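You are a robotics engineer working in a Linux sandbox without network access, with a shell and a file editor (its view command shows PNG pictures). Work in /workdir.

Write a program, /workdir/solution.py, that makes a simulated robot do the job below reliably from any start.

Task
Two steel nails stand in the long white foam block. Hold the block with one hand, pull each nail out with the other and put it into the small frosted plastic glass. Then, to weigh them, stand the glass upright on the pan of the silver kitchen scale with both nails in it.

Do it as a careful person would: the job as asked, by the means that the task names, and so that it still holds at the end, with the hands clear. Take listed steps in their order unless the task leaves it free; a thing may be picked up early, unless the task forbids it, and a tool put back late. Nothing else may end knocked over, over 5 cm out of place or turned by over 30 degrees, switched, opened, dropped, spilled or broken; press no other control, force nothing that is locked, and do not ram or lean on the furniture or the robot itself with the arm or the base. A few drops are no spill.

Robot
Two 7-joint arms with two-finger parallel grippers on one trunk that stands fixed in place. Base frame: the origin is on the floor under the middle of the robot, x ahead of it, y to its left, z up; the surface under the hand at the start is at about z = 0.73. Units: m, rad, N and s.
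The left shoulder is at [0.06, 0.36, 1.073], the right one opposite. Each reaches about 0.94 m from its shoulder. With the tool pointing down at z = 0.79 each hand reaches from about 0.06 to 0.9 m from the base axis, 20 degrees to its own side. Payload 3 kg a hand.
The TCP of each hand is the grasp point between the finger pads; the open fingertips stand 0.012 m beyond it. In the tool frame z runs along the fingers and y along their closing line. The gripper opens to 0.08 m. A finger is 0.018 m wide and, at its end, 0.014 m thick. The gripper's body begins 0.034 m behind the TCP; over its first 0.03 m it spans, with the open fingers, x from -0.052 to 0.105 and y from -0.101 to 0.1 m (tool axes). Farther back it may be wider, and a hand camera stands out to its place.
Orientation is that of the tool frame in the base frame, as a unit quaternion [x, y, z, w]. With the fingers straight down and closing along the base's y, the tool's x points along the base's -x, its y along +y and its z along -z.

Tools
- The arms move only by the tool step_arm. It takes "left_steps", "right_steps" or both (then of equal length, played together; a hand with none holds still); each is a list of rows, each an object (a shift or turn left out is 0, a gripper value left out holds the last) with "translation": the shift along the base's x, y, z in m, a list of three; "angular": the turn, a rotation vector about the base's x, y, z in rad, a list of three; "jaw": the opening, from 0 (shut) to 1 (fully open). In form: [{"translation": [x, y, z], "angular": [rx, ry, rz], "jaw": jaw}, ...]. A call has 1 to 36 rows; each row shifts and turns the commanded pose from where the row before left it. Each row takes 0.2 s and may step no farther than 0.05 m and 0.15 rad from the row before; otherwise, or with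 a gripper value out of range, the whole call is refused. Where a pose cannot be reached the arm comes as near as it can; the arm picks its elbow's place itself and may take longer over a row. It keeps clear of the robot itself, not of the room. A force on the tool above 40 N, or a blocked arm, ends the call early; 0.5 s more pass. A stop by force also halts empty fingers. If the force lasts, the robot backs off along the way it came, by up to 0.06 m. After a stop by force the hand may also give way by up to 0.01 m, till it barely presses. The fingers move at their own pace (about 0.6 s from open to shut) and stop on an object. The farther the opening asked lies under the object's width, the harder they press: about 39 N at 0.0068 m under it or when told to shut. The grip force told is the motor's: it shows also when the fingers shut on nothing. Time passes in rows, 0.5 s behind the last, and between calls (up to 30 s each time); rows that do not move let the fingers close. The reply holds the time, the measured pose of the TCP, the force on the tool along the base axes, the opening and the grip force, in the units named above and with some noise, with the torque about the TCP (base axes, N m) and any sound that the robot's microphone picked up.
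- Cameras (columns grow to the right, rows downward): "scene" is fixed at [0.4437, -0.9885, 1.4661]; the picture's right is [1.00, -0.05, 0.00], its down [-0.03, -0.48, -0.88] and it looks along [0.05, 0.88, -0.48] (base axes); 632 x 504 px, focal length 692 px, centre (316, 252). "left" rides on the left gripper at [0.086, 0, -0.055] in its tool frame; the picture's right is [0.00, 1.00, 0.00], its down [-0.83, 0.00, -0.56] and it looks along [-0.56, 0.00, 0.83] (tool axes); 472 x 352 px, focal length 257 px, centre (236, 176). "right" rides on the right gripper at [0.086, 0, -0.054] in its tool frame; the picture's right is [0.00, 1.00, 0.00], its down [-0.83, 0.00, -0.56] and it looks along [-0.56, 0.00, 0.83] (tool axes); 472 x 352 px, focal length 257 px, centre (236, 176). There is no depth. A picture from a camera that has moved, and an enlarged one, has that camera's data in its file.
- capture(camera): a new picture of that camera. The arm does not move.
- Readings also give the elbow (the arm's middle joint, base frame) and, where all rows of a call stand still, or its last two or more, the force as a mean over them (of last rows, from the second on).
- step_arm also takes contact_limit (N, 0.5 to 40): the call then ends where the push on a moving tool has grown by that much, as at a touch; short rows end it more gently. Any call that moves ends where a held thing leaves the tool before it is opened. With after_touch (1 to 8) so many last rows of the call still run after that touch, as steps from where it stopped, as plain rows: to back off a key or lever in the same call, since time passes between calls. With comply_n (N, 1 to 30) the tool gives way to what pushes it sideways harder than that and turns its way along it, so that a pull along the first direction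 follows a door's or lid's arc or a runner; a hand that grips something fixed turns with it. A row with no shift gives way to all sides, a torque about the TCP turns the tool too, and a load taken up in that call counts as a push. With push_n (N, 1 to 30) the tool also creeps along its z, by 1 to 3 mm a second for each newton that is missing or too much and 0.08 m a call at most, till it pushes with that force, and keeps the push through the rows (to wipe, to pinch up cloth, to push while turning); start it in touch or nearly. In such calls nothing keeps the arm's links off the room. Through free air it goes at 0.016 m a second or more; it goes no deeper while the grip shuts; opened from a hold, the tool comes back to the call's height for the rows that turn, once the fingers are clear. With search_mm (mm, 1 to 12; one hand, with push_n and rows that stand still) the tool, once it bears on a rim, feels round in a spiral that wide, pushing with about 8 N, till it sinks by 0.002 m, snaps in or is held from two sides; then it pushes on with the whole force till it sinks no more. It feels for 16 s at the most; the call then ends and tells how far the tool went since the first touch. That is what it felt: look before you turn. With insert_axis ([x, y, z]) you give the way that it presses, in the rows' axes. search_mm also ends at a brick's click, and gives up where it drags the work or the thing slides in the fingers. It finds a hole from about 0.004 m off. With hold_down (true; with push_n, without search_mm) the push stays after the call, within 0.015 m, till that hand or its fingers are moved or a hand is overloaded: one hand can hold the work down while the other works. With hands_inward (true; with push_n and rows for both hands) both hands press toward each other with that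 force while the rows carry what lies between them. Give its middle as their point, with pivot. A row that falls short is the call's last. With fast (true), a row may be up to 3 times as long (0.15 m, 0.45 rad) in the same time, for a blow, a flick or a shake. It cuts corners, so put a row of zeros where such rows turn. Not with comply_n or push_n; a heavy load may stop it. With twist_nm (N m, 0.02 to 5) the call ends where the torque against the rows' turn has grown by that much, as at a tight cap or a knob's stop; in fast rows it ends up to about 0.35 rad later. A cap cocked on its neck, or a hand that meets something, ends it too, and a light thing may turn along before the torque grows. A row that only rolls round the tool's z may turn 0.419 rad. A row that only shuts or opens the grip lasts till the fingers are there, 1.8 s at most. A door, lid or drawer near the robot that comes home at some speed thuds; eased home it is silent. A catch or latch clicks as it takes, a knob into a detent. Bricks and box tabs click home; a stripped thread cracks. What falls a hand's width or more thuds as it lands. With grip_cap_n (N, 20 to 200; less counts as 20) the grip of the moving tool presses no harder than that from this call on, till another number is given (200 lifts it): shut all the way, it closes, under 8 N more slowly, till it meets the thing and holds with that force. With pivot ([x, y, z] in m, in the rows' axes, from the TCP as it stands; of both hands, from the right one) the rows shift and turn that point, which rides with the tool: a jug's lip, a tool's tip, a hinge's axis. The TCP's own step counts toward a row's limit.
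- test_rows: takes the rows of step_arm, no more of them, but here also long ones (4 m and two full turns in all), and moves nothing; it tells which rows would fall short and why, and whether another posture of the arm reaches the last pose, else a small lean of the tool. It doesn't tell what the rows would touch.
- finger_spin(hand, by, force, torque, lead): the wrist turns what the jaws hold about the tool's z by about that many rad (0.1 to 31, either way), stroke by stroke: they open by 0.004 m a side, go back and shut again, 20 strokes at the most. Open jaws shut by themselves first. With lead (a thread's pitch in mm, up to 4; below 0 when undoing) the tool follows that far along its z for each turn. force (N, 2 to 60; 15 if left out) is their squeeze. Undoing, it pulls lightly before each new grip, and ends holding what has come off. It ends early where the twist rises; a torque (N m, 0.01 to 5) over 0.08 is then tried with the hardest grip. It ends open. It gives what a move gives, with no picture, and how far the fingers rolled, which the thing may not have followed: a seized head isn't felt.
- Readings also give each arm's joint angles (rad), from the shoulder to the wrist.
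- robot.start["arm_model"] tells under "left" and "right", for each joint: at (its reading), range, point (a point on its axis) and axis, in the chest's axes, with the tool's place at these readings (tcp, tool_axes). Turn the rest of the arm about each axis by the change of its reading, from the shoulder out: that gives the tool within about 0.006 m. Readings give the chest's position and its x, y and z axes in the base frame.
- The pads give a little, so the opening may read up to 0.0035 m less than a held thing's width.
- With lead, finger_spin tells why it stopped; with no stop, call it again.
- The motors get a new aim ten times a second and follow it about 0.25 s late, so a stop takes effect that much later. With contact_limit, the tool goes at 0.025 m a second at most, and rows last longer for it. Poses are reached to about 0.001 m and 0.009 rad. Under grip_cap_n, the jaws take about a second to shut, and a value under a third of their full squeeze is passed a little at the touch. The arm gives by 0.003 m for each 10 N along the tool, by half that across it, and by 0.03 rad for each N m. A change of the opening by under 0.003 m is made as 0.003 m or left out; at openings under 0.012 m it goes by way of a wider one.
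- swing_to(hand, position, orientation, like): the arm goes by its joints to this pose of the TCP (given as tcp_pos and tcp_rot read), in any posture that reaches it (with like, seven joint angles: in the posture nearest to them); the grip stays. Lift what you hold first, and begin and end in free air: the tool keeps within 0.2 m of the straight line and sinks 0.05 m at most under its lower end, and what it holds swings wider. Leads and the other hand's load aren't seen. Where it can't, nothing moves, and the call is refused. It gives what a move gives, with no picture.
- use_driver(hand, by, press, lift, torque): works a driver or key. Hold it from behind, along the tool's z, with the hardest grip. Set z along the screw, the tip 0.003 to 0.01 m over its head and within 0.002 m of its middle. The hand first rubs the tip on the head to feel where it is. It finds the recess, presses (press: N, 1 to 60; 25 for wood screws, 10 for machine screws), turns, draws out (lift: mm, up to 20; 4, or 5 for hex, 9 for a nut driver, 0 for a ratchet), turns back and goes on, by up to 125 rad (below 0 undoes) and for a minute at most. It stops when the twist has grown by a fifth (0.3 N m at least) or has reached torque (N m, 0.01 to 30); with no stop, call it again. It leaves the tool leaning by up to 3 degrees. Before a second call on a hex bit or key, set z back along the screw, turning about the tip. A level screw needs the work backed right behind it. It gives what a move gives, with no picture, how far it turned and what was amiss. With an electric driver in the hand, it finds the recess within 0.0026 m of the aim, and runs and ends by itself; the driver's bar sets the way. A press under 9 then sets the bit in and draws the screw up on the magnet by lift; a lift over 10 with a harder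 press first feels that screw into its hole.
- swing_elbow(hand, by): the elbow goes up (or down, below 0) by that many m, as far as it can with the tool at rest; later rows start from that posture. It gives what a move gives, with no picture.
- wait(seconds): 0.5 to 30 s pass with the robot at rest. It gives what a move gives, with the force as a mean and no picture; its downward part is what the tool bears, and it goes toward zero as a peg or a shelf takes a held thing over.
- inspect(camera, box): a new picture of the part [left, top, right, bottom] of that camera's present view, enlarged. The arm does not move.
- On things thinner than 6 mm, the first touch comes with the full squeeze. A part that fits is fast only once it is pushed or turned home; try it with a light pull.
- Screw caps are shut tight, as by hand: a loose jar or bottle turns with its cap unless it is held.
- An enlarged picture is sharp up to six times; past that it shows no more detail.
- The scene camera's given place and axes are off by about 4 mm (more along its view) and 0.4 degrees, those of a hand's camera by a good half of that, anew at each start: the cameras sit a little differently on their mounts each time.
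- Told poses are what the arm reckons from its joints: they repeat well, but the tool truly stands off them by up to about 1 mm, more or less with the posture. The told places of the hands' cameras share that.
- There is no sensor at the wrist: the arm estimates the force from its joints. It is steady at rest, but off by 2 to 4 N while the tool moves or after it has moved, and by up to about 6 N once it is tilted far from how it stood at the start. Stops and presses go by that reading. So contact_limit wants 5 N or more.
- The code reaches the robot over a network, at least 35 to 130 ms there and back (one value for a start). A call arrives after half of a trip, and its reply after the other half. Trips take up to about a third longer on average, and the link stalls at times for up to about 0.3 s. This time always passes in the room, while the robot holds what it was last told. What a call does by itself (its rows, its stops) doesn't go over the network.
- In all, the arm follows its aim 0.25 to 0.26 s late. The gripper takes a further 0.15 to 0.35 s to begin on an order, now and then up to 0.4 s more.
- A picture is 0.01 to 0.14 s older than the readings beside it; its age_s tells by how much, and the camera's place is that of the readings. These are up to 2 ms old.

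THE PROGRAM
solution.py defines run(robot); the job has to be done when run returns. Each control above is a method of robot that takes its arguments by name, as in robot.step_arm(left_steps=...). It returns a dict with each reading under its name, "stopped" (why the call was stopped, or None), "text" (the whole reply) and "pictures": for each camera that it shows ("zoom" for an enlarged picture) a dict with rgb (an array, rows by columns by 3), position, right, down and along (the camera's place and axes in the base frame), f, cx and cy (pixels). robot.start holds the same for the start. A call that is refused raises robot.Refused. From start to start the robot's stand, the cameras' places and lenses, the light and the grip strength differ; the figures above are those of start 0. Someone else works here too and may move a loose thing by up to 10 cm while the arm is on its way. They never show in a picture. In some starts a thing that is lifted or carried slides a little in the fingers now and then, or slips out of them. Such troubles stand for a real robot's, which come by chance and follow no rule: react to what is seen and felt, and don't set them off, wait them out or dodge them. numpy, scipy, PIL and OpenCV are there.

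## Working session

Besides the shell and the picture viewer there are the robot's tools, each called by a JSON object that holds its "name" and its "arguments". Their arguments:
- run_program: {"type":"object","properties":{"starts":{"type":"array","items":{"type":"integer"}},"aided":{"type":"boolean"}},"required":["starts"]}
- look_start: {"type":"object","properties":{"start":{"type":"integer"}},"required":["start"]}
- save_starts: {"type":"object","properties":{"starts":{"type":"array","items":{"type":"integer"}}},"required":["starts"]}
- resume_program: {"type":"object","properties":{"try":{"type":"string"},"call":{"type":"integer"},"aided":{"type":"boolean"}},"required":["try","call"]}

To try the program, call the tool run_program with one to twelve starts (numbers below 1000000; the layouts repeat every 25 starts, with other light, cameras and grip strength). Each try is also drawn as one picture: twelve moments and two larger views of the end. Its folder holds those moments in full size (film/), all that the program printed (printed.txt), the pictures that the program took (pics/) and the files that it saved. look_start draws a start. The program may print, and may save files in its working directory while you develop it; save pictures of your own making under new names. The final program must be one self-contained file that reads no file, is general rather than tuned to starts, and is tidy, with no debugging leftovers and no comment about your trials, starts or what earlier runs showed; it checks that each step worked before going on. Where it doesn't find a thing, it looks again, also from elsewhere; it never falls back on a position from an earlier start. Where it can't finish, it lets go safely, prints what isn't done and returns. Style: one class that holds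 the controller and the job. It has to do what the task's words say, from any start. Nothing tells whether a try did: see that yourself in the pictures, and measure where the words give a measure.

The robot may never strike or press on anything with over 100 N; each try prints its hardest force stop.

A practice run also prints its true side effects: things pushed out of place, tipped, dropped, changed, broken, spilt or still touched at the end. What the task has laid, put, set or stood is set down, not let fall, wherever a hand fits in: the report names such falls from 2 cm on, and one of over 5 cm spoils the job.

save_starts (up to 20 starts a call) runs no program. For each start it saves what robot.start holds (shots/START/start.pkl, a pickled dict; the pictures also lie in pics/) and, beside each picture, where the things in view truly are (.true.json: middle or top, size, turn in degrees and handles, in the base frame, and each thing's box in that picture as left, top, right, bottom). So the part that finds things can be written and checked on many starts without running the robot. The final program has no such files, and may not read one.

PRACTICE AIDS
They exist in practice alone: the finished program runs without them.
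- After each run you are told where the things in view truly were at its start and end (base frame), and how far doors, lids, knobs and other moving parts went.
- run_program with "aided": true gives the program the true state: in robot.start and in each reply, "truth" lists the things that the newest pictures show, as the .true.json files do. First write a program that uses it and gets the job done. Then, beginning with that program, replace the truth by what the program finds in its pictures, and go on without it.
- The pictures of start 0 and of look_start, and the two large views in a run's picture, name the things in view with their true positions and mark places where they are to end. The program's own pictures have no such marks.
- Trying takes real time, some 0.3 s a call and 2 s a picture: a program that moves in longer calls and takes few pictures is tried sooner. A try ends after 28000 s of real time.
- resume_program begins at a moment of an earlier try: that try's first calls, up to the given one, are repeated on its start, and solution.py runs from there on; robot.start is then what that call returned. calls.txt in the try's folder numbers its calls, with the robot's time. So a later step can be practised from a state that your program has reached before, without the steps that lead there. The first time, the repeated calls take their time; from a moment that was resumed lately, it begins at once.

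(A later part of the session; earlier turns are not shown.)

{"name": "run_program", "arguments": {"starts": [310013,421514,532765,643891,754267,865443,976619,187795,298971,409147,519323,629499], "aided": false}}

```text
start 310013: the program ran to its end; ended at 104 s after 88 calls; force stops 0; side effects: none; picture: runs/037_start310013/film.png
truly, at the start (base frame, m): polystyrene foam block middle [0.75, 0.05, 0.776], turned -180.0 degrees; frosted plastic glass middle [0.75, -0.1, 0.763], turned 90.0 degrees; kitchen scale pan top [0.412, -0.03, 0.748], turned 90.0 degrees; steel nail middle [0.701, 0.053, 0.835], turned -180.0 degrees; plastic bowl middle [0.62, -0.23, 0.761], turned 90.0 degrees; plastic bowl middle [0.506, 0.324, 0.761], turned 90.0 degrees; steel nail middle [0.795, 0.052, 0.835], turned -180.0 degrees; wooden cube middle [0.52, -0.362, 0.75], turned 98.0 degrees; funnel middle [0.35, -0.25, 0.792], turned 110.0 degrees; kitchen scale middle [0.43, -0.03, 0.739], turned 90.0 degrees; kitchen scale tare button middle [0.516, 0.025, 0.749], slid to -0.0 (shut 0.0, open 0.002); wooden cube middle [0.705, -0.375, 0.75], turned 60.0 degrees; teaspoon middle [0.39, 0.14, 0.737], turned 170.0 degrees; wooden cube middle [0.645, -0.445, 0.75], turned 102.0 degrees; plastic spoon middle [0.932, 0.346, 0.785], turned 31.0 degrees; wooden cube middle [0.615, -0.505, 0.75], turned 117.0 degrees
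truly, at the end (base frame, m): polystyrene foam block middle [0.75, 0.049, 0.776], turned 180.0 degrees; frosted plastic glass middle [0.406, -0.03, 0.781], turned 90.0 degrees; kitchen scale pan top [0.412, -0.03, 0.748], turned 90.0 degrees; steel nail middle [0.392, -0.035, 0.787], turned 165.0 degrees; steel nail middle [0.419, -0.025, 0.786], turned 175.0 degrees; kitchen scale middle [0.43, -0.03, 0.739], turned 90.0 degrees; plastic bowl middle [0.506, 0.324, 0.761], turned 90.0 degrees; teaspoon middle [0.39, 0.14, 0.737], turned 170.0 degrees; kitchen scale tare button middle [0.516, 0.025, 0.749], slid to -0.0 (shut 0.0, open 0.002); funnel middle [0.35, -0.25, 0.792], turned 110.0 degrees; crumpled tissue middle [0.357, 0.445, 0.747], its own corners [[0.381, 0.5, 0.752], [0.391, 0.506, 0.759], [0.292, 0.475, 0.739], [0.296, 0.476, 0.734]], 28% lying open; deep plastic plate middle [0.338, 0.435, 0.746], turned 90.0 degrees; plastic bowl middle [0.62, -0.23, 0.761], turned 90.0 degrees; wooden cube middle [0.52, -0.362, 0.75], turned 98.0 degrees
truly, parts that move: kitchen scale tare button slides from 0 (shut) to 2 (open) mm: -0 at the start, -0 to -0 on the way, -0 at the end
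Done: the glass stands on the scale with both nails in it.

start 421514: the program ran to its end; ended at 107 s after 87 calls; force stops 0; side effects: none; picture: runs/037_start421514/film.png
truly, at the start (base frame, m): polystyrene foam block middle [0.75, 0.15, 0.776], turned -180.0 degrees; frosted plastic glass middle [0.75, 0.0, 0.763], turned 90.0 degrees; kitchen scale pan top [0.412, 0.07, 0.748], turned 90.0 degrees; plastic bowl middle [0.506, 0.424, 0.761], turned 90.0 degrees; plastic bowl middle [0.62, -0.13, 0.761], turned 90.0 degrees; teaspoon middle [0.39, 0.24, 0.737], turned 170.0 degrees; wooden cube middle [0.52, -0.262, 0.75], turned 98.0 degrees; kitchen scale tare button middle [0.516, 0.125, 0.749], slid to -0.0 (shut 0.0, open 0.002); steel nail middle [0.701, 0.153, 0.835], turned -180.0 degrees; wooden cube middle [0.705, -0.275, 0.75], turned 60.0 degrees; wooden cube middle [0.645, -0.345, 0.75], turned 102.0 degrees; funnel middle [0.35, -0.15, 0.792], turned 110.0 degrees; kitchen scale middle [0.43, 0.07, 0.739], turned 90.0 degrees; crumpled tissue middle [0.357, 0.545, 0.747], its own corners [[0.382, 0.6, 0.752], [0.391, 0.606, 0.759], [0.292, 0.575, 0.739], [0.296, 0.576, 0.734]], 28% lying open; deep plastic plate middle [0.338, 0.535, 0.746], turned 90.0 degrees; wooden cube middle [0.615, -0.405, 0.75], turned 117.0 degrees
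truly, at the end (base frame, m): polystyrene foam block middle [0.75, 0.153, 0.776], turned -179.0 degrees; frosted plastic glass middle [0.409, 0.072, 0.781], turned 91.0 degrees; kitchen scale pan top [0.412, 0.07, 0.748], turned 90.0 degrees; steel nail middle [0.395, 0.067, 0.787], turned 179.0 degrees; steel nail middle [0.423, 0.078, 0.787], turned -177.0 degrees; kitchen scale middle [0.43, 0.07, 0.739], turned 90.0 degrees; plastic bowl middle [0.506, 0.424, 0.761], turned 90.0 degrees; kitchen scale tare button middle [0.516, 0.125, 0.749], slid to -0.0 (shut 0.0, open 0.002); teaspoon middle [0.39, 0.24, 0.737], turned 170.0 degrees; funnel middle [0.35, -0.15, 0.792], turned 110.0 degrees; crumpled tissue middle [0.357, 0.545, 0.747], its own corners [[0.382, 0.6, 0.752], [0.391, 0.606, 0.759], [0.292, 0.575, 0.739], [0.296, 0.576, 0.734]], 28% lying open; deep plastic plate middle [0.338, 0.535, 0.746], turned 90.0 degrees; plastic bowl middle [0.62, -0.13, 0.761], turned 90.0 degrees; wooden cube middle [0.52, -0.262, 0.75], turned 98.0 degrees
truly, parts that move: kitchen scale tare button slides from 0 (shut) to 2 (open) mm: -0 at the start, -0 to -0 on the way, -0 at the end
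Done: the glass stands on the scale with both nails in it.

start 532765: the program ran to its end; ended at 100 s after 88 calls; force stops 0; side effects: none; picture: runs/037_start532765/film.png
truly, at the start (base frame, m): polystyrene foam block middle [0.75, 0.1, 0.776], turned -180.0 degrees; frosted plastic glass middle [0.75, -0.05, 0.763], turned 90.0 degrees; kitchen scale pan top [0.412, 0.02, 0.748], turned 90.0 degrees; plastic bowl middle [0.506, 0.374, 0.761], turned 90.0 degrees; plastic bowl middle [0.62, -0.18, 0.761], turned 90.0 degrees; teaspoon middle [0.39, 0.19, 0.737], turned 170.0 degrees; wooden cube middle [0.52, -0.312, 0.75], turned 98.0 degrees; wooden cube middle [0.705, -0.325, 0.75], turned 60.0 degrees; kitchen scale tare button middle [0.516, 0.075, 0.749], slid to -0.0 (shut 0.0, open 0.002); wooden cube middle [0.645, -0.395, 0.75], turned 102.0 degrees; steel nail middle [0.701, 0.103, 0.835], turned -180.0 degrees; wooden cube middle [0.615, -0.455, 0.75], turned 117.0 degrees; kitchen scale middle [0.43, 0.02, 0.739], turned 90.0 degrees; crumpled tissue middle [0.357, 0.495, 0.747], its own corners [[0.381, 0.55, 0.752], [0.391, 0.556, 0.759], [0.292, 0.525, 0.739], [0.296, 0.526, 0.734]], 28% lying open; deep plastic plate middle [0.338, 0.485, 0.746], turned 90.0 degrees; funnel middle [0.35, -0.2, 0.792], turned 110.0 degrees
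truly, at the end (base frame, m): polystyrene foam block middle [0.751, 0.102, 0.776], turned 180.0 degrees; frosted plastic glass middle [0.409, 0.018, 0.781], turned 90.0 degrees; kitchen scale pan top [0.412, 0.02, 0.748], turned 90.0 degrees; steel nail middle [0.396, 0.013, 0.786], turned 172.0 degrees; steel nail middle [0.423, 0.023, 0.786], turned 176.0 degrees; kitchen scale middle [0.43, 0.02, 0.739], turned 90.0 degrees; plastic bowl middle [0.506, 0.374, 0.761], turned 90.0 degrees; teaspoon middle [0.39, 0.19, 0.737], turned 170.0 degrees; kitchen scale tare button middle [0.516, 0.075, 0.749], slid to -0.0 (shut 0.0, open 0.002); funnel middle [0.35, -0.2, 0.792], turned 110.0 degrees; crumpled tissue middle [0.357, 0.495, 0.747], its own corners [[0.381, 0.55, 0.752], [0.391, 0.556, 0.759], [0.292, 0.525, 0.739], [0.296, 0.526, 0.734]], 28% lying open; deep plastic plate middle [0.338, 0.485, 0.746], turned 90.0 degrees; plastic bowl middle [0.62, -0.18, 0.761], turned 90.0 degrees; wooden cube middle [0.52, -0.312, 0.75], turned 98.0 degrees
truly, parts that move: kitchen scale tare button slides from 0 (shut) to 2 (open) mm: -0 at the start, -0 to -0 on the way, -0 at the end
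Done: the glass stands on the scale with both nails in it.

start 643891: the program ran to its end; ended at 100 s after 87 calls; force stops 0; side effects: none; picture: runs/037_start643891/film.png
truly, at the start (base frame, m): polystyrene foam block middle [0.75, 0.05, 0.776], turned -180.0 degrees; frosted plastic glass middle [0.75, -0.1, 0.763], turned 90.0 degrees; kitchen scale pan top [0.412, -0.03, 0.748], turned 90.0 degrees; plastic bowl middle [0.62, -0.23, 0.761], turned 90.0 degrees; steel nail middle [0.701, 0.053, 0.835], turned -180.0 degrees; wooden cube middle [0.52, -0.362, 0.75], turned 98.0 degrees; steel nail middle [0.795, 0.052, 0.835], turned -180.0 degrees; plastic bowl middle [0.506, 0.324, 0.761], turned 90.0 degrees; wooden cube middle [0.705, -0.375, 0.75], turned 60.0 degrees; funnel middle [0.35, -0.25, 0.792], turned 110.0 degrees; kitchen scale tare button middle [0.516, 0.025, 0.749], slid to -0.0 (shut 0.0, open 0.002); kitchen scale middle [0.43, -0.03, 0.739], turned 90.0 degrees; wooden cube middle [0.645, -0.445, 0.75], turned 102.0 degrees; plastic spoon middle [0.932, 0.346, 0.785], turned 31.0 degrees; teaspoon middle [0.39, 0.14, 0.737], turned 170.0 degrees; large plastic mug middle [0.949, 0.34, 0.773], turned -60.0 degrees
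truly, at the end (base frame, m): polystyrene foam block middle [0.75, 0.051, 0.776], turned -179.0 degrees; frosted plastic glass middle [0.41, -0.026, 0.781], turned 90.0 degrees; kitchen scale pan top [0.412, -0.03, 0.748], turned 90.0 degrees; steel nail middle [0.397, -0.03, 0.786], turned 166.0 degrees; steel nail middle [0.423, -0.018, 0.787], turned -174.0 degrees; kitchen scale middle [0.43, -0.03, 0.739], turned 90.0 degrees; plastic bowl middle [0.506, 0.324, 0.761], turned 90.0 degrees; kitchen scale tare button middle [0.516, 0.025, 0.749], slid to -0.0 (shut 0.0, open 0.002); teaspoon middle [0.39, 0.14, 0.737], turned 170.0 degrees; funnel middle [0.35, -0.25, 0.792], turned 110.0 degrees; crumpled tissue middle [0.357, 0.445, 0.747], its own corners [[0.381, 0.5, 0.752], [0.391, 0.506, 0.759], [0.292, 0.475, 0.739], [0.296, 0.476, 0.734]], 28% lying open; deep plastic plate middle [0.338, 0.435, 0.746], turned 90.0 degrees; plastic bowl middle [0.62, -0.23, 0.761], turned 90.0 degrees; wooden cube middle [0.52, -0.362, 0.75], turned 98.0 degrees
truly, parts that move: kitchen scale tare button slides from 0 (shut) to 2 (open) mm: -0 at the start, -0 to -0 on the way, -0 at the end
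Done: the glass stands on the scale with both nails in it.

start 754267: the program ran to its end; ended at 109 s after 88 calls; force stops 0; side effects: none; picture: runs/037_start754267/film.png
truly, at the start (base frame, m): polystyrene foam block middle [0.75, 0.15, 0.776], turned -180.0 degrees; frosted plastic glass middle [0.75, 0.0, 0.763], turned 90.0 degrees; kitchen scale pan top [0.412, 0.07, 0.748], turned 90.0 degrees; plastic bowl middle [0.506, 0.424, 0.761], turned 90.0 degrees; plastic bowl middle [0.62, -0.13, 0.761], turned 90.0 degrees; wooden cube middle [0.52, -0.262, 0.75], turned 98.0 degrees; steel nail middle [0.701, 0.153, 0.835], turned -180.0 degrees; wooden cube middle [0.705, -0.275, 0.75], turned 60.0 degrees; wooden cube middle [0.645, -0.345, 0.75], turned 102.0 degrees; kitchen scale tare button middle [0.516, 0.125, 0.749], slid to -0.0 (shut 0.0, open 0.002); teaspoon middle [0.39, 0.24, 0.737], turned 170.0 degrees; steel nail middle [0.795, 0.152, 0.835], turned -180.0 degrees; funnel middle [0.35, -0.15, 0.792], turned 110.0 degrees; wooden cube middle [0.615, -0.405, 0.75], turned 117.0 degrees; crumpled tissue middle [0.357, 0.545, 0.747], its own corners [[0.382, 0.6, 0.752], [0.391, 0.606, 0.759], [0.292, 0.575, 0.739], [0.296, 0.576, 0.734]], 28% lying open; deep plastic plate middle [0.338, 0.535, 0.746], turned 90.0 degrees
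truly, at the end (base frame, m): polystyrene foam block middle [0.752, 0.148, 0.776], turned 180.0 degrees; frosted plastic glass middle [0.41, 0.069, 0.781], turned 90.0 degrees; kitchen scale pan top [0.412, 0.07, 0.748], turned 90.0 degrees; steel nail middle [0.395, 0.064, 0.787], turned 172.0 degrees; steel nail middle [0.419, 0.074, 0.785], turned 166.0 degrees; kitchen scale middle [0.43, 0.07, 0.739], turned 90.0 degrees; plastic bowl middle [0.506, 0.424, 0.761], turned 90.0 degrees; teaspoon middle [0.39, 0.24, 0.737], turned 170.0 degrees; kitchen scale tare button middle [0.516, 0.125, 0.749], slid to -0.0 (shut 0.0, open 0.002); funnel middle [0.35, -0.15, 0.792], turned 110.0 degrees; crumpled tissue middle [0.357, 0.545, 0.747], its own corners [[0.382, 0.6, 0.752], [0.391, 0.606, 0.759], [0.292, 0.575, 0.739], [0.296, 0.576, 0.734]], 28% lying open; deep plastic plate middle [0.338, 0.535, 0.746], turned 90.0 degrees; plastic bowl middle [0.62, -0.13, 0.761], turned 90.0 degrees; wooden cube middle [0.52, -0.262, 0.75], turned 98.0 degrees
truly, parts that move: kitchen scale tare button slides from 0 (shut) to 2 (open) mm: -0 at the start, -0 to -0 on the way, -0 at the end
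Done: the glass stands on the scale with both nails in it.

start 865443: the program ran to its end; ended at 105 s after 87 calls; force stops 0; side effects: none; picture: runs/037_start865443/film.png
truly, at the start (base frame, m): polystyrene foam block middle [0.75, 0.05, 0.776], turned -180.0 degrees; frosted plastic glass middle [0.75, -0.1, 0.763], turned 90.0 degrees; kitchen scale pan top [0.412, -0.03, 0.748], turned 90.0 degrees; steel nail middle [0.701, 0.053, 0.835], turned -180.0 degrees; plastic bowl middle [0.506, 0.324, 0.761], turned 90.0 degrees; plastic bowl middle [0.62, -0.23, 0.761], turned 90.0 degrees; wooden cube middle [0.52, -0.362, 0.75], turned 98.0 degrees; steel nail middle [0.795, 0.052, 0.835], turned -180.0 degrees; funnel middle [0.35, -0.25, 0.792], turned 110.0 degrees; kitchen scale tare button middle [0.516, 0.025, 0.749], slid to -0.0 (shut 0.0, open 0.002); wooden cube middle [0.705, -0.375, 0.75], turned 60.0 degrees; wooden cube middle [0.645, -0.445, 0.75], turned 102.0 degrees; teaspoon middle [0.39, 0.14, 0.737], turned 170.0 degrees; wooden cube middle [0.615, -0.505, 0.75], turned 117.0 degrees; sorting tray middle [0.37, -0.46, 0.745], turned 93.0 degrees; wooden cube middle [0.51, -0.552, 0.75], turned 68.0 degrees
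truly, at the end (base frame, m): polystyrene foam block middle [0.75, 0.054, 0.776], turned -180.0 degrees; frosted plastic glass middle [0.408, -0.032, 0.781], turned 91.0 degrees; kitchen scale pan top [0.412, -0.03, 0.748], turned 90.0 degrees; steel nail middle [0.393, -0.037, 0.787], turned 162.0 degrees; steel nail middle [0.42, -0.027, 0.786], turned -175.0 degrees; kitchen scale middle [0.43, -0.03, 0.739], turned 90.0 degrees; plastic bowl middle [0.506, 0.324, 0.761], turned 90.0 degrees; teaspoon middle [0.39, 0.14, 0.737], turned 170.0 degrees; kitchen scale tare button middle [0.516, 0.025, 0.749], slid to -0.0 (shut 0.0, open 0.002); funnel middle [0.35, -0.25, 0.792], turned 110.0 degrees; crumpled tissue middle [0.357, 0.445, 0.747], its own corners [[0.381, 0.5, 0.752], [0.391, 0.506, 0.759], [0.292, 0.475, 0.739], [0.296, 0.476, 0.734]], 28% lying open; deep plastic plate middle [0.338, 0.435, 0.746], turned 90.0 degrees; plastic bowl middle [0.62, -0.23, 0.761], turned 90.0 degrees; wooden cube middle [0.52, -0.362, 0.75], turned 98.0 degrees
truly, parts that move: kitchen scale tare button slides from 0 (shut) to 2 (open) mm: -0 at the start, -0 to -0 on the way, -0 at the end
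Done: the glass stands on the scale with both nails in it.

start 976619: the program ran to its end; ended at 110 s after 91 calls; force stops 0; side effects: none; picture: runs/037_start976619/film.png
truly, at the start (base frame, m): polystyrene foam block middle [0.75, 0.15, 0.776], turned -180.0 degrees; frosted plastic glass middle [0.75, 0.0, 0.763], turned 90.0 degrees; kitchen scale pan top [0.412, 0.07, 0.748], turned 90.0 degrees; plastic bowl middle [0.62, -0.13, 0.761], turned 90.0 degrees; wooden cube middle [0.52, -0.262, 0.75], turned 98.0 degrees; teaspoon middle [0.39, 0.24, 0.737], turned 170.0 degrees; plastic bowl middle [0.506, 0.424, 0.761], turned 90.0 degrees; kitchen scale tare button middle [0.516, 0.125, 0.749], slid to -0.0 (shut 0.0, open 0.002); wooden cube middle [0.705, -0.275, 0.75], turned 60.0 degrees; funnel middle [0.35, -0.15, 0.792], turned 110.0 degrees; steel nail middle [0.701, 0.153, 0.835], turned -180.0 degrees; wooden cube middle [0.645, -0.345, 0.75], turned 102.0 degrees; kitchen scale middle [0.43, 0.07, 0.739], turned 90.0 degrees; steel nail middle [0.795, 0.152, 0.835], turned -180.0 degrees; wooden cube middle [0.615, -0.405, 0.75], turned 117.0 degrees; crumpled tissue middle [0.357, 0.545, 0.747], its own corners [[0.381, 0.6, 0.752], [0.391, 0.606, 0.759], [0.292, 0.575, 0.739], [0.296, 0.576, 0.734]], 28% lying open
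truly, at the end (base frame, m): polystyrene foam block middle [0.725, 0.079, 0.776], turned -179.0 degrees; frosted plastic glass middle [0.411, 0.07, 0.781], turned 90.0 degrees; kitchen scale pan top [0.412, 0.07, 0.748], turned 90.0 degrees; steel nail middle [0.399, 0.066, 0.786], turned 171.0 degrees; steel nail middle [0.417, 0.083, 0.787], turned -179.0 degrees; kitchen scale middle [0.43, 0.07, 0.739], turned 90.0 degrees; plastic bowl middle [0.506, 0.424, 0.761], turned 90.0 degrees; kitchen scale tare button middle [0.516, 0.125, 0.749], slid to -0.0 (shut 0.0, open 0.002); teaspoon middle [0.39, 0.24, 0.737], turned 170.0 degrees; funnel middle [0.35, -0.15, 0.792], turned 110.0 degrees; crumpled tissue middle [0.357, 0.545, 0.747], its own corners [[0.381, 0.6, 0.752], [0.391, 0.606, 0.759], [0.292, 0.575, 0.739], [0.296, 0.576, 0.734]], 28% lying open; deep plastic plate middle [0.338, 0.535, 0.746], turned 90.0 degrees; plastic bowl middle [0.62, -0.13, 0.761], turned 90.0 degrees; wooden cube middle [0.52, -0.262, 0.75], turned 98.0 degrees
truly, parts that move: kitchen scale tare button slides from 0 (shut) to 2 (open) mm: -0 at the start, -0 to -0 on the way, -0 at the end
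Done: the glass stands on the scale with both nails in it.

start 187795: the program ran to its end; ended at 101 s after 87 calls; force stops 0; side effects: none; picture: runs/037_start187795/film.png
truly, at the start (base frame, m): polystyrene foam block middle [0.75, 0.15, 0.776], turned -180.0 degrees; frosted plastic glass middle [0.75, 0.0, 0.763], turned 90.0 degrees; kitchen scale pan top [0.412, 0.07, 0.748], turned 90.0 degrees; plastic bowl middle [0.506, 0.424, 0.761], turned 90.0 degrees; plastic bowl middle [0.62, -0.13, 0.761], turned 90.0 degrees; teaspoon middle [0.39, 0.24, 0.737], turned 170.0 degrees; steel nail middle [0.701, 0.153, 0.835], turned -180.0 degrees; funnel middle [0.35, -0.15, 0.792], turned 110.0 degrees; kitchen scale tare button middle [0.516, 0.125, 0.749], slid to -0.0 (shut 0.0, open 0.002); wooden cube middle [0.52, -0.262, 0.75], turned 98.0 degrees; kitchen scale middle [0.43, 0.07, 0.739], turned 90.0 degrees; crumpled tissue middle [0.357, 0.545, 0.747], its own corners [[0.381, 0.6, 0.752], [0.391, 0.606, 0.759], [0.292, 0.575, 0.739], [0.296, 0.576, 0.734]], 28% lying open; deep plastic plate middle [0.338, 0.535, 0.746], turned 90.0 degrees; wooden cube middle [0.705, -0.275, 0.75], turned 60.0 degrees; steel nail middle [0.795, 0.152, 0.835], turned -180.0 degrees; wooden cube middle [0.645, -0.345, 0.75], turned 102.0 degrees
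truly, at the end (base frame, m): polystyrene foam block middle [0.75, 0.15, 0.776], turned -180.0 degrees; frosted plastic glass middle [0.412, 0.076, 0.781], turned 90.0 degrees; kitchen scale pan top [0.412, 0.07, 0.748], turned 90.0 degrees; steel nail middle [0.398, 0.074, 0.786], turned 171.0 degrees; steel nail middle [0.42, 0.084, 0.785], turned 177.0 degrees; kitchen scale middle [0.43, 0.07, 0.739], turned 90.0 degrees; plastic bowl middle [0.506, 0.424, 0.761], turned 90.0 degrees; kitchen scale tare button middle [0.516, 0.125, 0.749], slid to -0.0 (shut 0.0, open 0.002); teaspoon middle [0.39, 0.24, 0.737], turned 170.0 degrees; funnel middle [0.35, -0.15, 0.792], turned 110.0 degrees; crumpled tissue middle [0.357, 0.545, 0.747], its own corners [[0.381, 0.6, 0.752], [0.391, 0.606, 0.759], [0.292, 0.575, 0.739], [0.296, 0.576, 0.734]], 28% lying open; deep plastic plate middle [0.338, 0.535, 0.746], turned 90.0 degrees; plastic bowl middle [0.62, -0.13, 0.761], turned 90.0 degrees; wooden cube middle [0.52, -0.262, 0.75], turned 98.0 degrees
truly, parts that move: kitchen scale tare button slides from 0 (shut) to 2 (open) mm: -0 at the start, -0 to -0 on the way, -0 at the end
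Done: the glass stands on the scale with both nails in it.

start 298971: the program ran to its end; ended at 103 s after 87 calls; force stops 0; side effects: none; picture: runs/037_start298971/film.png
truly, at the start (base frame, m): polystyrene foam block middle [0.75, 0.15, 0.776], turned -180.0 degrees; frosted plastic glass middle [0.75, 0.0, 0.763], turned 90.0 degrees; kitchen scale pan top [0.412, 0.07, 0.748], turned 90.0 degrees; plastic bowl middle [0.506, 0.424, 0.761], turned 90.0 degrees; plastic bowl middle [0.62, -0.13, 0.761], turned 90.0 degrees; wooden cube middle [0.52, -0.262, 0.75], turned 98.0 degrees; funnel middle [0.35, -0.15, 0.792], turned 110.0 degrees; teaspoon middle [0.39, 0.24, 0.737], turned 170.0 degrees; kitchen scale middle [0.43, 0.07, 0.739], turned 90.0 degrees; steel nail middle [0.701, 0.153, 0.835], turned -180.0 degrees; kitchen scale tare button middle [0.516, 0.125, 0.749], slid to -0.0 (shut 0.0, open 0.002); crumpled tissue middle [0.357, 0.545, 0.747], its own corners [[0.381, 0.6, 0.752], [0.391, 0.606, 0.759], [0.292, 0.575, 0.739], [0.296, 0.576, 0.734]], 28% lying open; wooden cube middle [0.705, -0.275, 0.75], turned 60.0 degrees; deep plastic plate middle [0.338, 0.535, 0.746], turned 90.0 degrees; wooden cube middle [0.645, -0.345, 0.75], turned 102.0 degrees; steel nail middle [0.795, 0.152, 0.835], turned -180.0 degrees
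truly, at the end (base frame, m): polystyrene foam block middle [0.794, 0.237, 0.776], turned -179.0 degrees; frosted plastic glass middle [0.407, 0.072, 0.781], turned 90.0 degrees; kitchen scale pan top [0.412, 0.07, 0.748], turned 90.0 degrees; steel nail middle [0.393, 0.068, 0.787], turned 169.0 degrees; steel nail middle [0.419, 0.081, 0.787], turned 172.0 degrees; kitchen scale middle [0.43, 0.07, 0.739], turned 90.0 degrees; plastic bowl middle [0.506, 0.424, 0.761], turned 90.0 degrees; kitchen scale tare button middle [0.516, 0.125, 0.749], slid to -0.0 (shut 0.0, open 0.002); teaspoon middle [0.39, 0.24, 0.737], turned 170.0 degrees; funnel middle [0.35, -0.15, 0.792], turned 110.0 degrees; crumpled tissue middle [0.357, 0.545, 0.747], its own corners [[0.381, 0.6, 0.752], [0.391, 0.606, 0.759], [0.292, 0.575, 0.739], [0.296, 0.576, 0.734]], 28% lying open; deep plastic plate middle [0.338, 0.535, 0.746], turned 90.0 degrees; plastic bowl middle [0.62, -0.13, 0.761], turned 90.0 degrees; wooden cube middle [0.52, -0.262, 0.75], turned 98.0 degrees
truly, parts that move: kitchen scale tare button slides from 0 (shut) to 2 (open) mm: -0 at the start, -0 to -0 on the way, -0 at the end
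Done: the glass stands on the scale with both nails in it.

start 409147: the program ran to its end; ended at 100 s after 87 calls; force stops 0; side effects: none; picture: runs/037_start409147/film.png
truly, at the start (base frame, m): polystyrene foam block middle [0.75, 0.15, 0.776], turned -180.0 degrees; frosted plastic glass middle [0.75, 0.0, 0.763], turned 90.0 degrees; kitchen scale pan top [0.412, 0.07, 0.748], turned 90.0 degrees; plastic bowl middle [0.62, -0.13, 0.761], turned 90.0 degrees; plastic bowl middle [0.506, 0.424, 0.761], turned 90.0 degrees; wooden cube middle [0.52, -0.262, 0.75], turned 98.0 degrees; steel nail middle [0.701, 0.153, 0.835], turned -180.0 degrees; funnel middle [0.35, -0.15, 0.792], turned 110.0 degrees; wooden cube middle [0.705, -0.275, 0.75], turned 60.0 degrees; kitchen scale tare button middle [0.516, 0.125, 0.749], slid to -0.0 (shut 0.0, open 0.002); teaspoon middle [0.39, 0.24, 0.737], turned 170.0 degrees; wooden cube middle [0.645, -0.345, 0.75], turned 102.0 degrees; kitchen scale middle [0.43, 0.07, 0.739], turned 90.0 degrees; steel nail middle [0.795, 0.152, 0.835], turned -180.0 degrees; crumpled tissue middle [0.357, 0.545, 0.747], its own corners [[0.381, 0.6, 0.752], [0.391, 0.606, 0.759], [0.292, 0.575, 0.739], [0.296, 0.576, 0.734]], 28% lying open; wooden cube middle [0.615, -0.405, 0.75], turned 117.0 degrees
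truly, at the end (base frame, m): polystyrene foam block middle [0.75, 0.152, 0.776], turned -180.0 degrees; frosted plastic glass middle [0.41, 0.073, 0.781], turned 90.0 degrees; kitchen scale pan top [0.412, 0.07, 0.748], turned 90.0 degrees; steel nail middle [0.397, 0.068, 0.786], turned 167.0 degrees; steel nail middle [0.421, 0.083, 0.787], turned 172.0 degrees; kitchen scale middle [0.43, 0.07, 0.739], turned 90.0 degrees; plastic bowl middle [0.506, 0.424, 0.761], turned 90.0 degrees; kitchen scale tare button middle [0.516, 0.125, 0.749], slid to -0.0 (shut 0.0, open 0.002); teaspoon middle [0.39, 0.24, 0.737], turned 170.0 degrees; funnel middle [0.35, -0.15, 0.792], turned 110.0 degrees; crumpled tissue middle [0.357, 0.545, 0.747], its own corners [[0.381, 0.6, 0.752], [0.391, 0.606, 0.759], [0.292, 0.575, 0.739], [0.296, 0.576, 0.734]], 28% lying open; deep plastic plate middle [0.338, 0.535, 0.746], turned 90.0 degrees; plastic bowl middle [0.62, -0.13, 0.761], turned 90.0 degrees; wooden cube middle [0.52, -0.262, 0.75], turned 98.0 degrees
truly, parts that move: kitchen scale tare button slides from 0 (shut) to 2 (open) mm: -0 at the start, -0 to -0 on the way, -0 at the end
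Done: the glass stands on the scale with both nails in it.

start 519323: the program ran to its end; ended at 101 s after 91 calls; force stops 0; side effects: none; picture: runs/037_start519323/film.png
truly, at the start (base frame, m): polystyrene foam block middle [0.75, 0.15, 0.776], turned -180.0 degrees; frosted plastic glass middle [0.75, 0.0, 0.763], turned 90.0 degrees; kitchen scale pan top [0.412, 0.07, 0.748], turned 90.0 degrees; teaspoon middle [0.39, 0.24, 0.737], turned 170.0 degrees; plastic bowl middle [0.506, 0.424, 0.761], turned 90.0 degrees; kitchen scale tare button middle [0.516, 0.125, 0.749], slid to -0.0 (shut 0.0, open 0.002); steel nail middle [0.701, 0.153, 0.835], turned -180.0 degrees; plastic bowl middle [0.62, -0.13, 0.761], turned 90.0 degrees; kitchen scale middle [0.43, 0.07, 0.739], turned 90.0 degrees; wooden cube middle [0.52, -0.262, 0.75], turned 98.0 degrees; wooden cube middle [0.705, -0.275, 0.75], turned 60.0 degrees; funnel middle [0.35, -0.15, 0.792], turned 110.0 degrees; crumpled tissue middle [0.357, 0.545, 0.747], its own corners [[0.381, 0.6, 0.752], [0.391, 0.606, 0.759], [0.292, 0.575, 0.739], [0.296, 0.576, 0.734]], 28% lying open; deep plastic plate middle [0.338, 0.535, 0.746], turned 90.0 degrees; wooden cube middle [0.645, -0.345, 0.75], turned 102.0 degrees; steel nail middle [0.795, 0.152, 0.835], turned -180.0 degrees
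truly, at the end (base frame, m): polystyrene foam block middle [0.751, 0.151, 0.776], turned 180.0 degrees; frosted plastic glass middle [0.41, 0.071, 0.781], turned 90.0 degrees; kitchen scale pan top [0.412, 0.07, 0.748], turned 90.0 degrees; steel nail middle [0.397, 0.066, 0.786], turned 168.0 degrees; steel nail middle [0.422, 0.079, 0.787], turned -168.0 degrees; kitchen scale middle [0.43, 0.07, 0.739], turned 90.0 degrees; plastic bowl middle [0.506, 0.424, 0.761], turned 90.0 degrees; kitchen scale tare button middle [0.516, 0.125, 0.749], slid to -0.0 (shut 0.0, open 0.002); teaspoon middle [0.39, 0.24, 0.737], turned 170.0 degrees; funnel middle [0.35, -0.15, 0.792], turned 110.0 degrees; crumpled tissue middle [0.357, 0.545, 0.747], its own corners [[0.381, 0.6, 0.752], [0.391, 0.606, 0.759], [0.292, 0.575, 0.739], [0.296, 0.576, 0.734]], 28% lying open; deep plastic plate middle [0.338, 0.535, 0.746], turned 90.0 degrees; plastic bowl middle [0.62, -0.13, 0.761], turned 90.0 degrees; wooden cube middle [0.52, -0.262, 0.75], turned 98.0 degrees
truly, parts that move: kitchen scale tare button slides from 0 (shut) to 2 (open) mm: -0 at the start, -0 to -0 on the way, -0 at the end
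Done: the glass stands on the scale with both nails in it.

start 629499: the program ran to its end; ended at 109 s after 92 calls; force stops 0; side effects: none; picture: runs/037_start629499/film.png
truly, at the start (base frame, m): polystyrene foam block middle [0.75, 0.15, 0.776], turned -180.0 degrees; frosted plastic glass middle [0.75, 0.0, 0.763], turned 90.0 degrees; kitchen scale pan top [0.412, 0.07, 0.748], turned 90.0 degrees; wooden cube middle [0.52, -0.262, 0.75], turned 98.0 degrees; plastic bowl middle [0.62, -0.13, 0.761], turned 90.0 degrees; wooden cube middle [0.645, -0.345, 0.75], turned 102.0 degrees; teaspoon middle [0.39, 0.24, 0.737], turned 170.0 degrees; wooden cube middle [0.705, -0.275, 0.75], turned 60.0 degrees; kitchen scale tare button middle [0.516, 0.125, 0.749], slid to -0.0 (shut 0.0, open 0.002); funnel middle [0.35, -0.15, 0.792], turned 110.0 degrees; plastic bowl middle [0.506, 0.424, 0.761], turned 90.0 degrees; steel nail middle [0.701, 0.153, 0.835], turned -180.0 degrees; wooden cube middle [0.615, -0.405, 0.75], turned 117.0 degrees; kitchen scale middle [0.43, 0.07, 0.739], turned 90.0 degrees; wooden cube middle [0.51, -0.452, 0.75], turned 68.0 degrees; sorting tray middle [0.37, -0.36, 0.745], turned 93.0 degrees
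truly, at the end (base frame, m): polystyrene foam block middle [0.751, 0.152, 0.776], turned 180.0 degrees; frosted plastic glass middle [0.411, 0.072, 0.781], turned 90.0 degrees; kitchen scale pan top [0.412, 0.07, 0.748], turned 90.0 degrees; steel nail middle [0.398, 0.069, 0.786], turned 173.0 degrees; steel nail middle [0.418, 0.081, 0.786], turned 168.0 degrees; kitchen scale middle [0.43, 0.07, 0.739], turned 90.0 degrees; plastic bowl middle [0.506, 0.424, 0.761], turned 90.0 degrees; kitchen scale tare button middle [0.516, 0.125, 0.749], slid to -0.0 (shut 0.0, open 0.002); teaspoon middle [0.39, 0.24, 0.737], turned 170.0 degrees; funnel middle [0.35, -0.15, 0.792], turned 110.0 degrees; crumpled tissue middle [0.357, 0.545, 0.747], its own corners [[0.381, 0.6, 0.752], [0.391, 0.606, 0.759], [0.292, 0.575, 0.739], [0.296, 0.576, 0.734]], 28% lying open; deep plastic plate middle [0.338, 0.535, 0.746], turned 90.0 degrees; plastic bowl middle [0.62, -0.13, 0.761], turned 90.0 degrees; wooden cube middle [0.52, -0.262, 0.75], turned 98.0 degrees
truly, parts that move: kitchen scale tare button slides from 0 (shut) to 2 (open) mm: -0 at the start, -0 to -0 on the way, -0 at the end
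Done: the glass stands on the scale with both nails in it.
```

View /workdir/runs/037_start976619/film.png

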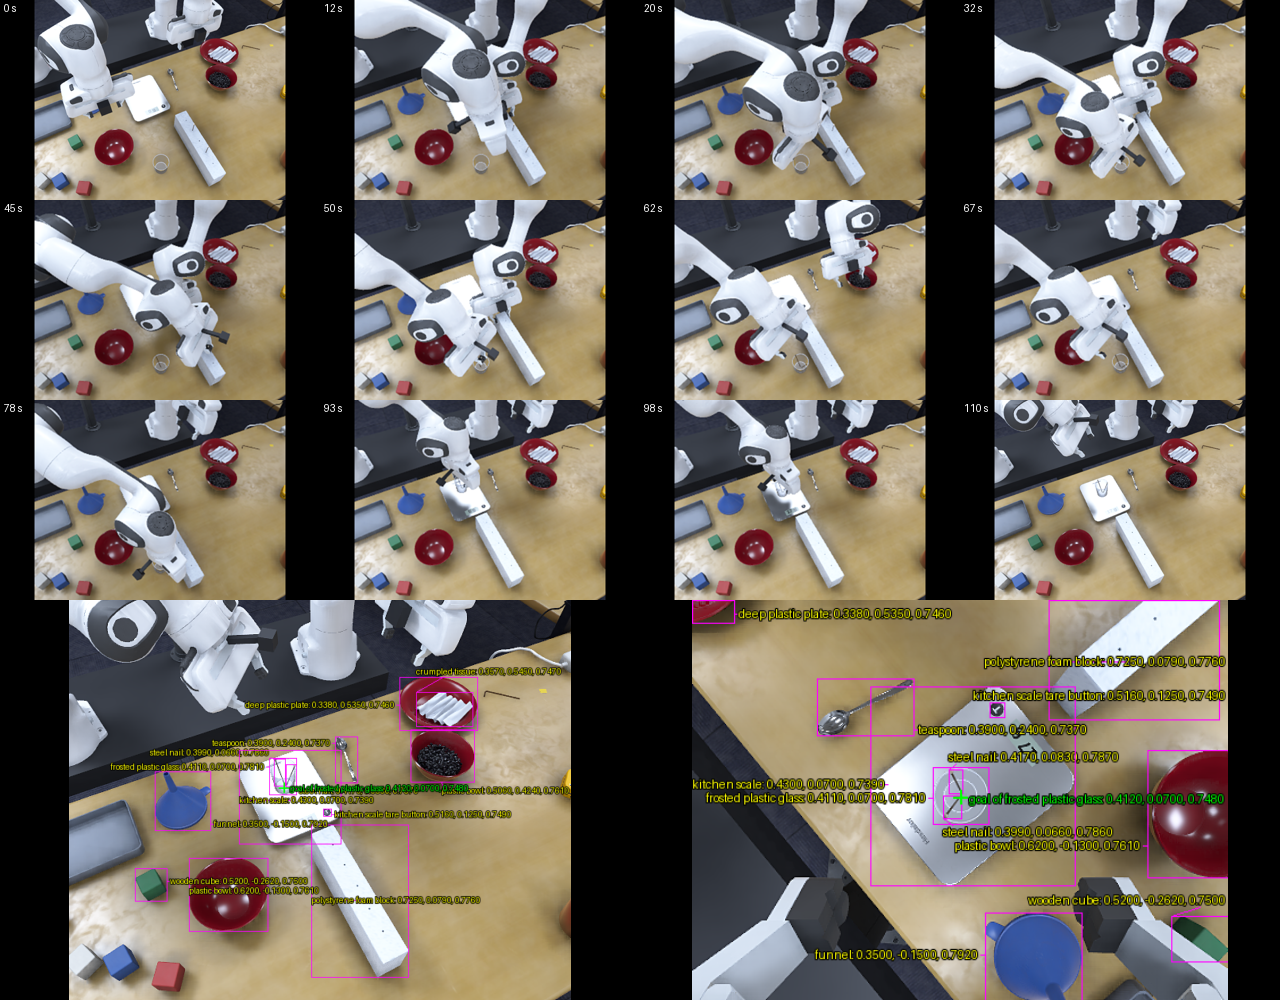

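View /workdir/runs/037_start298971/film.png

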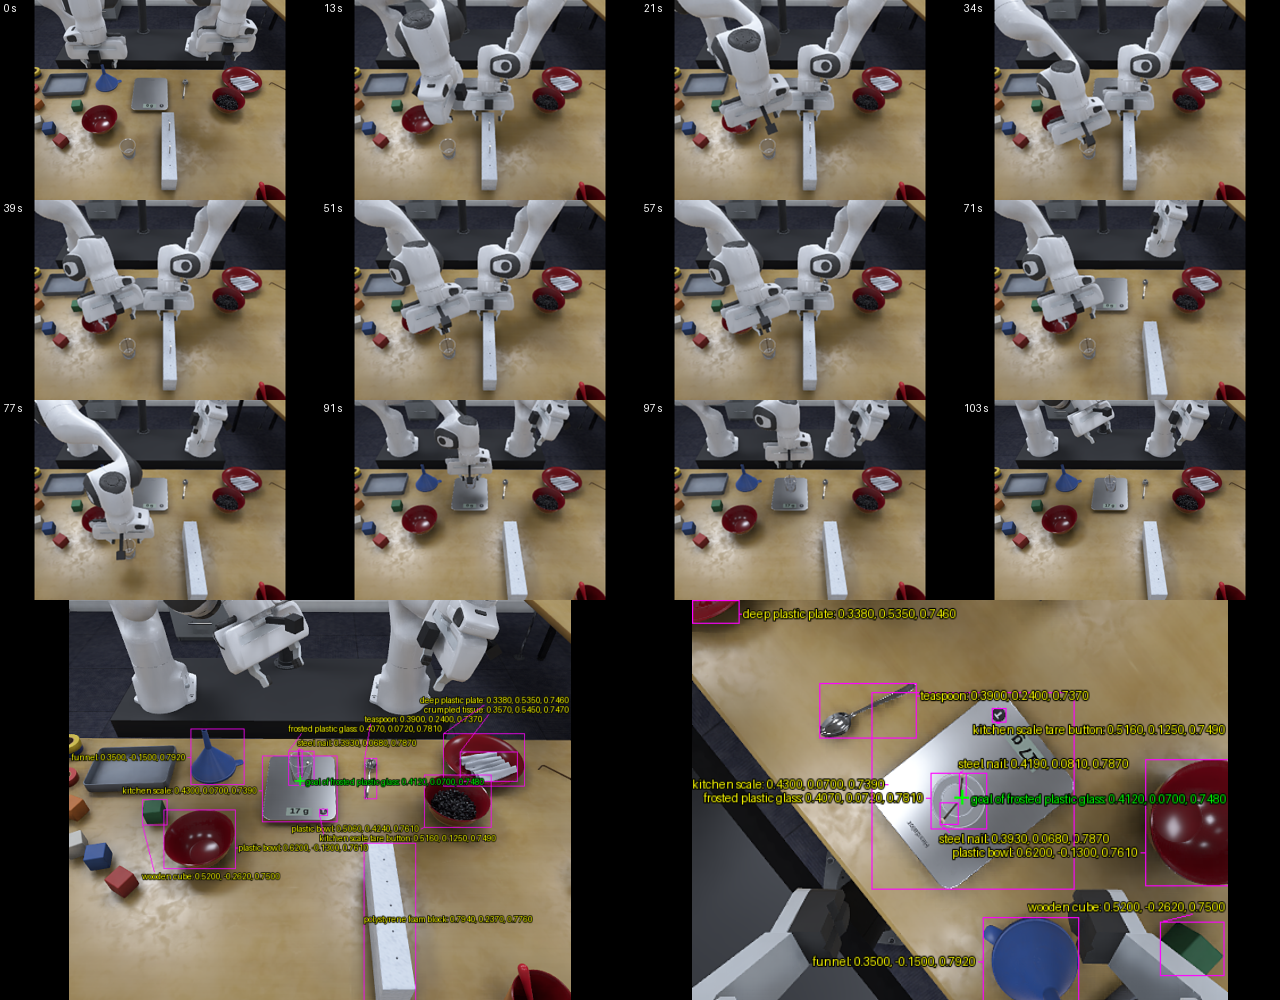

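```bash
cd /workdir && ls runs/037_start976619 runs/037_start976619/film && cut -c1-150 runs/037_start976619/calls.txt | head -100
```

```text
runs/037_start976619:
calls.txt
film
film.png
pics
printed.txt
solution.py

runs/037_start976619/film:
00_0s.png
01_12s.png
02_20s.png
03_32s.png
04_45s.png
05_50s.png
06_62s.png
07_67s.png
08_78s.png
09_93s.png
10_98s.png
11_110s.png
1 1.2 s step_arm
2 1.2 s test_rows
3 2.2 s step_arm
4 2.3 s capture
5 2.6 s capture
6 2.9 s test_rows
7 5.7 s step_arm
8 5.8 s capture
9 8.0 s step_arm
10 9.2 s step_arm
11 9.3 s capture
12 12.2 s step_arm
13 12.2 s capture
14 13.9 s step_arm
15 15.8 s step_arm
16 20.0 s step_arm
17 20.1 s test_rows
18 21.7 s step_arm
19 21.8 s capture
20 24.6 s step_arm
21 26.4 s step_arm
22 28.0 s step_arm
23 29.4 s step_arm
24 29.5 s test_rows
25 30.8 s step_arm
26 30.9 s capture
27 32.4 s step_arm
28 32.5 s capture
29 33.7 s step_arm
30 35.5 s step_arm
31 37.1 s step_arm
32 38.3 s step_arm
33 38.4 s capture
34 38.5 s capture
35 38.7 s inspect
36 39.0 s test_rows
37 40.6 s step_arm
38 40.6 s capture
39 43.0 s step_arm
40 44.8 s step_arm
41 46.1 s step_arm
42 47.3 s step_arm
43 47.4 s test_rows
44 48.8 s step_arm
45 48.9 s capture
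46 50.4 s step_arm
47 50.5 s capture
48 51.7 s step_arm
49 53.7 s step_arm
50 55.3 s step_arm
51 56.8 s step_arm
52 56.9 s capture
53 57.0 s capture
54 57.1 s inspect
55 59.4 s step_arm
56 60.4 s step_arm
57 61.8 s step_arm
58 64.4 s step_arm
59 64.5 s test_rows
60 67.5 s step_arm
61 67.6 s capture
62 67.8 s test_rows
63 69.4 s step_arm
64 69.5 s capture
65 69.7 s test_rows
66 72.7 s step_arm
67 73.7 s step_arm
68 73.8 s capture
69 75.3 s step_arm
70 75.4 s capture
71 78.1 s step_arm
72 79.9 s step_arm
73 81.5 s step_arm
74 81.5 s test_rows
75 82.5 s step_arm
76 82.6 s capture
77 85.6 s step_arm
78 89.8 s step_arm
79 89.8 s capture
80 92.9 s step_arm
81 96.2 s step_arm
82 98.0 s step_arm
83 99.5 s step_arm
84 100.7 s step_arm
85 105.0 s step_arm
86 106.0 s step_arm
87 106.2 s capture
88 106.5 s capture
89 106.6 s inspect
90 107.0 s capture
91 109.5 s step_arm
```

```bash
cd /workdir && python3 - <<'E'
import glob
from PIL import Image, ImageDraw
runs = sorted(glob.glob('runs/037_start*'))
W,H=400,300
sheet = Image.new('RGB',(4*W,3*H))
for i,r in enumerate(runs):
    z = sorted(glob.glob(r+'/pics/*zoom*.png'))[-1]
    im = Image.open(z).convert('RGB').resize((W,H))
    ImageDraw.Draw(im).text((4,4), r.split('start')[1], fill=(255,0,0))
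    sheet.paste(im,((i%4)*W,(i//4)*H))
sheet.save('final_037_closeups.png')
E
cmp solution.py runs/037_start310013/solution.py && echo same
```

```text
same
```

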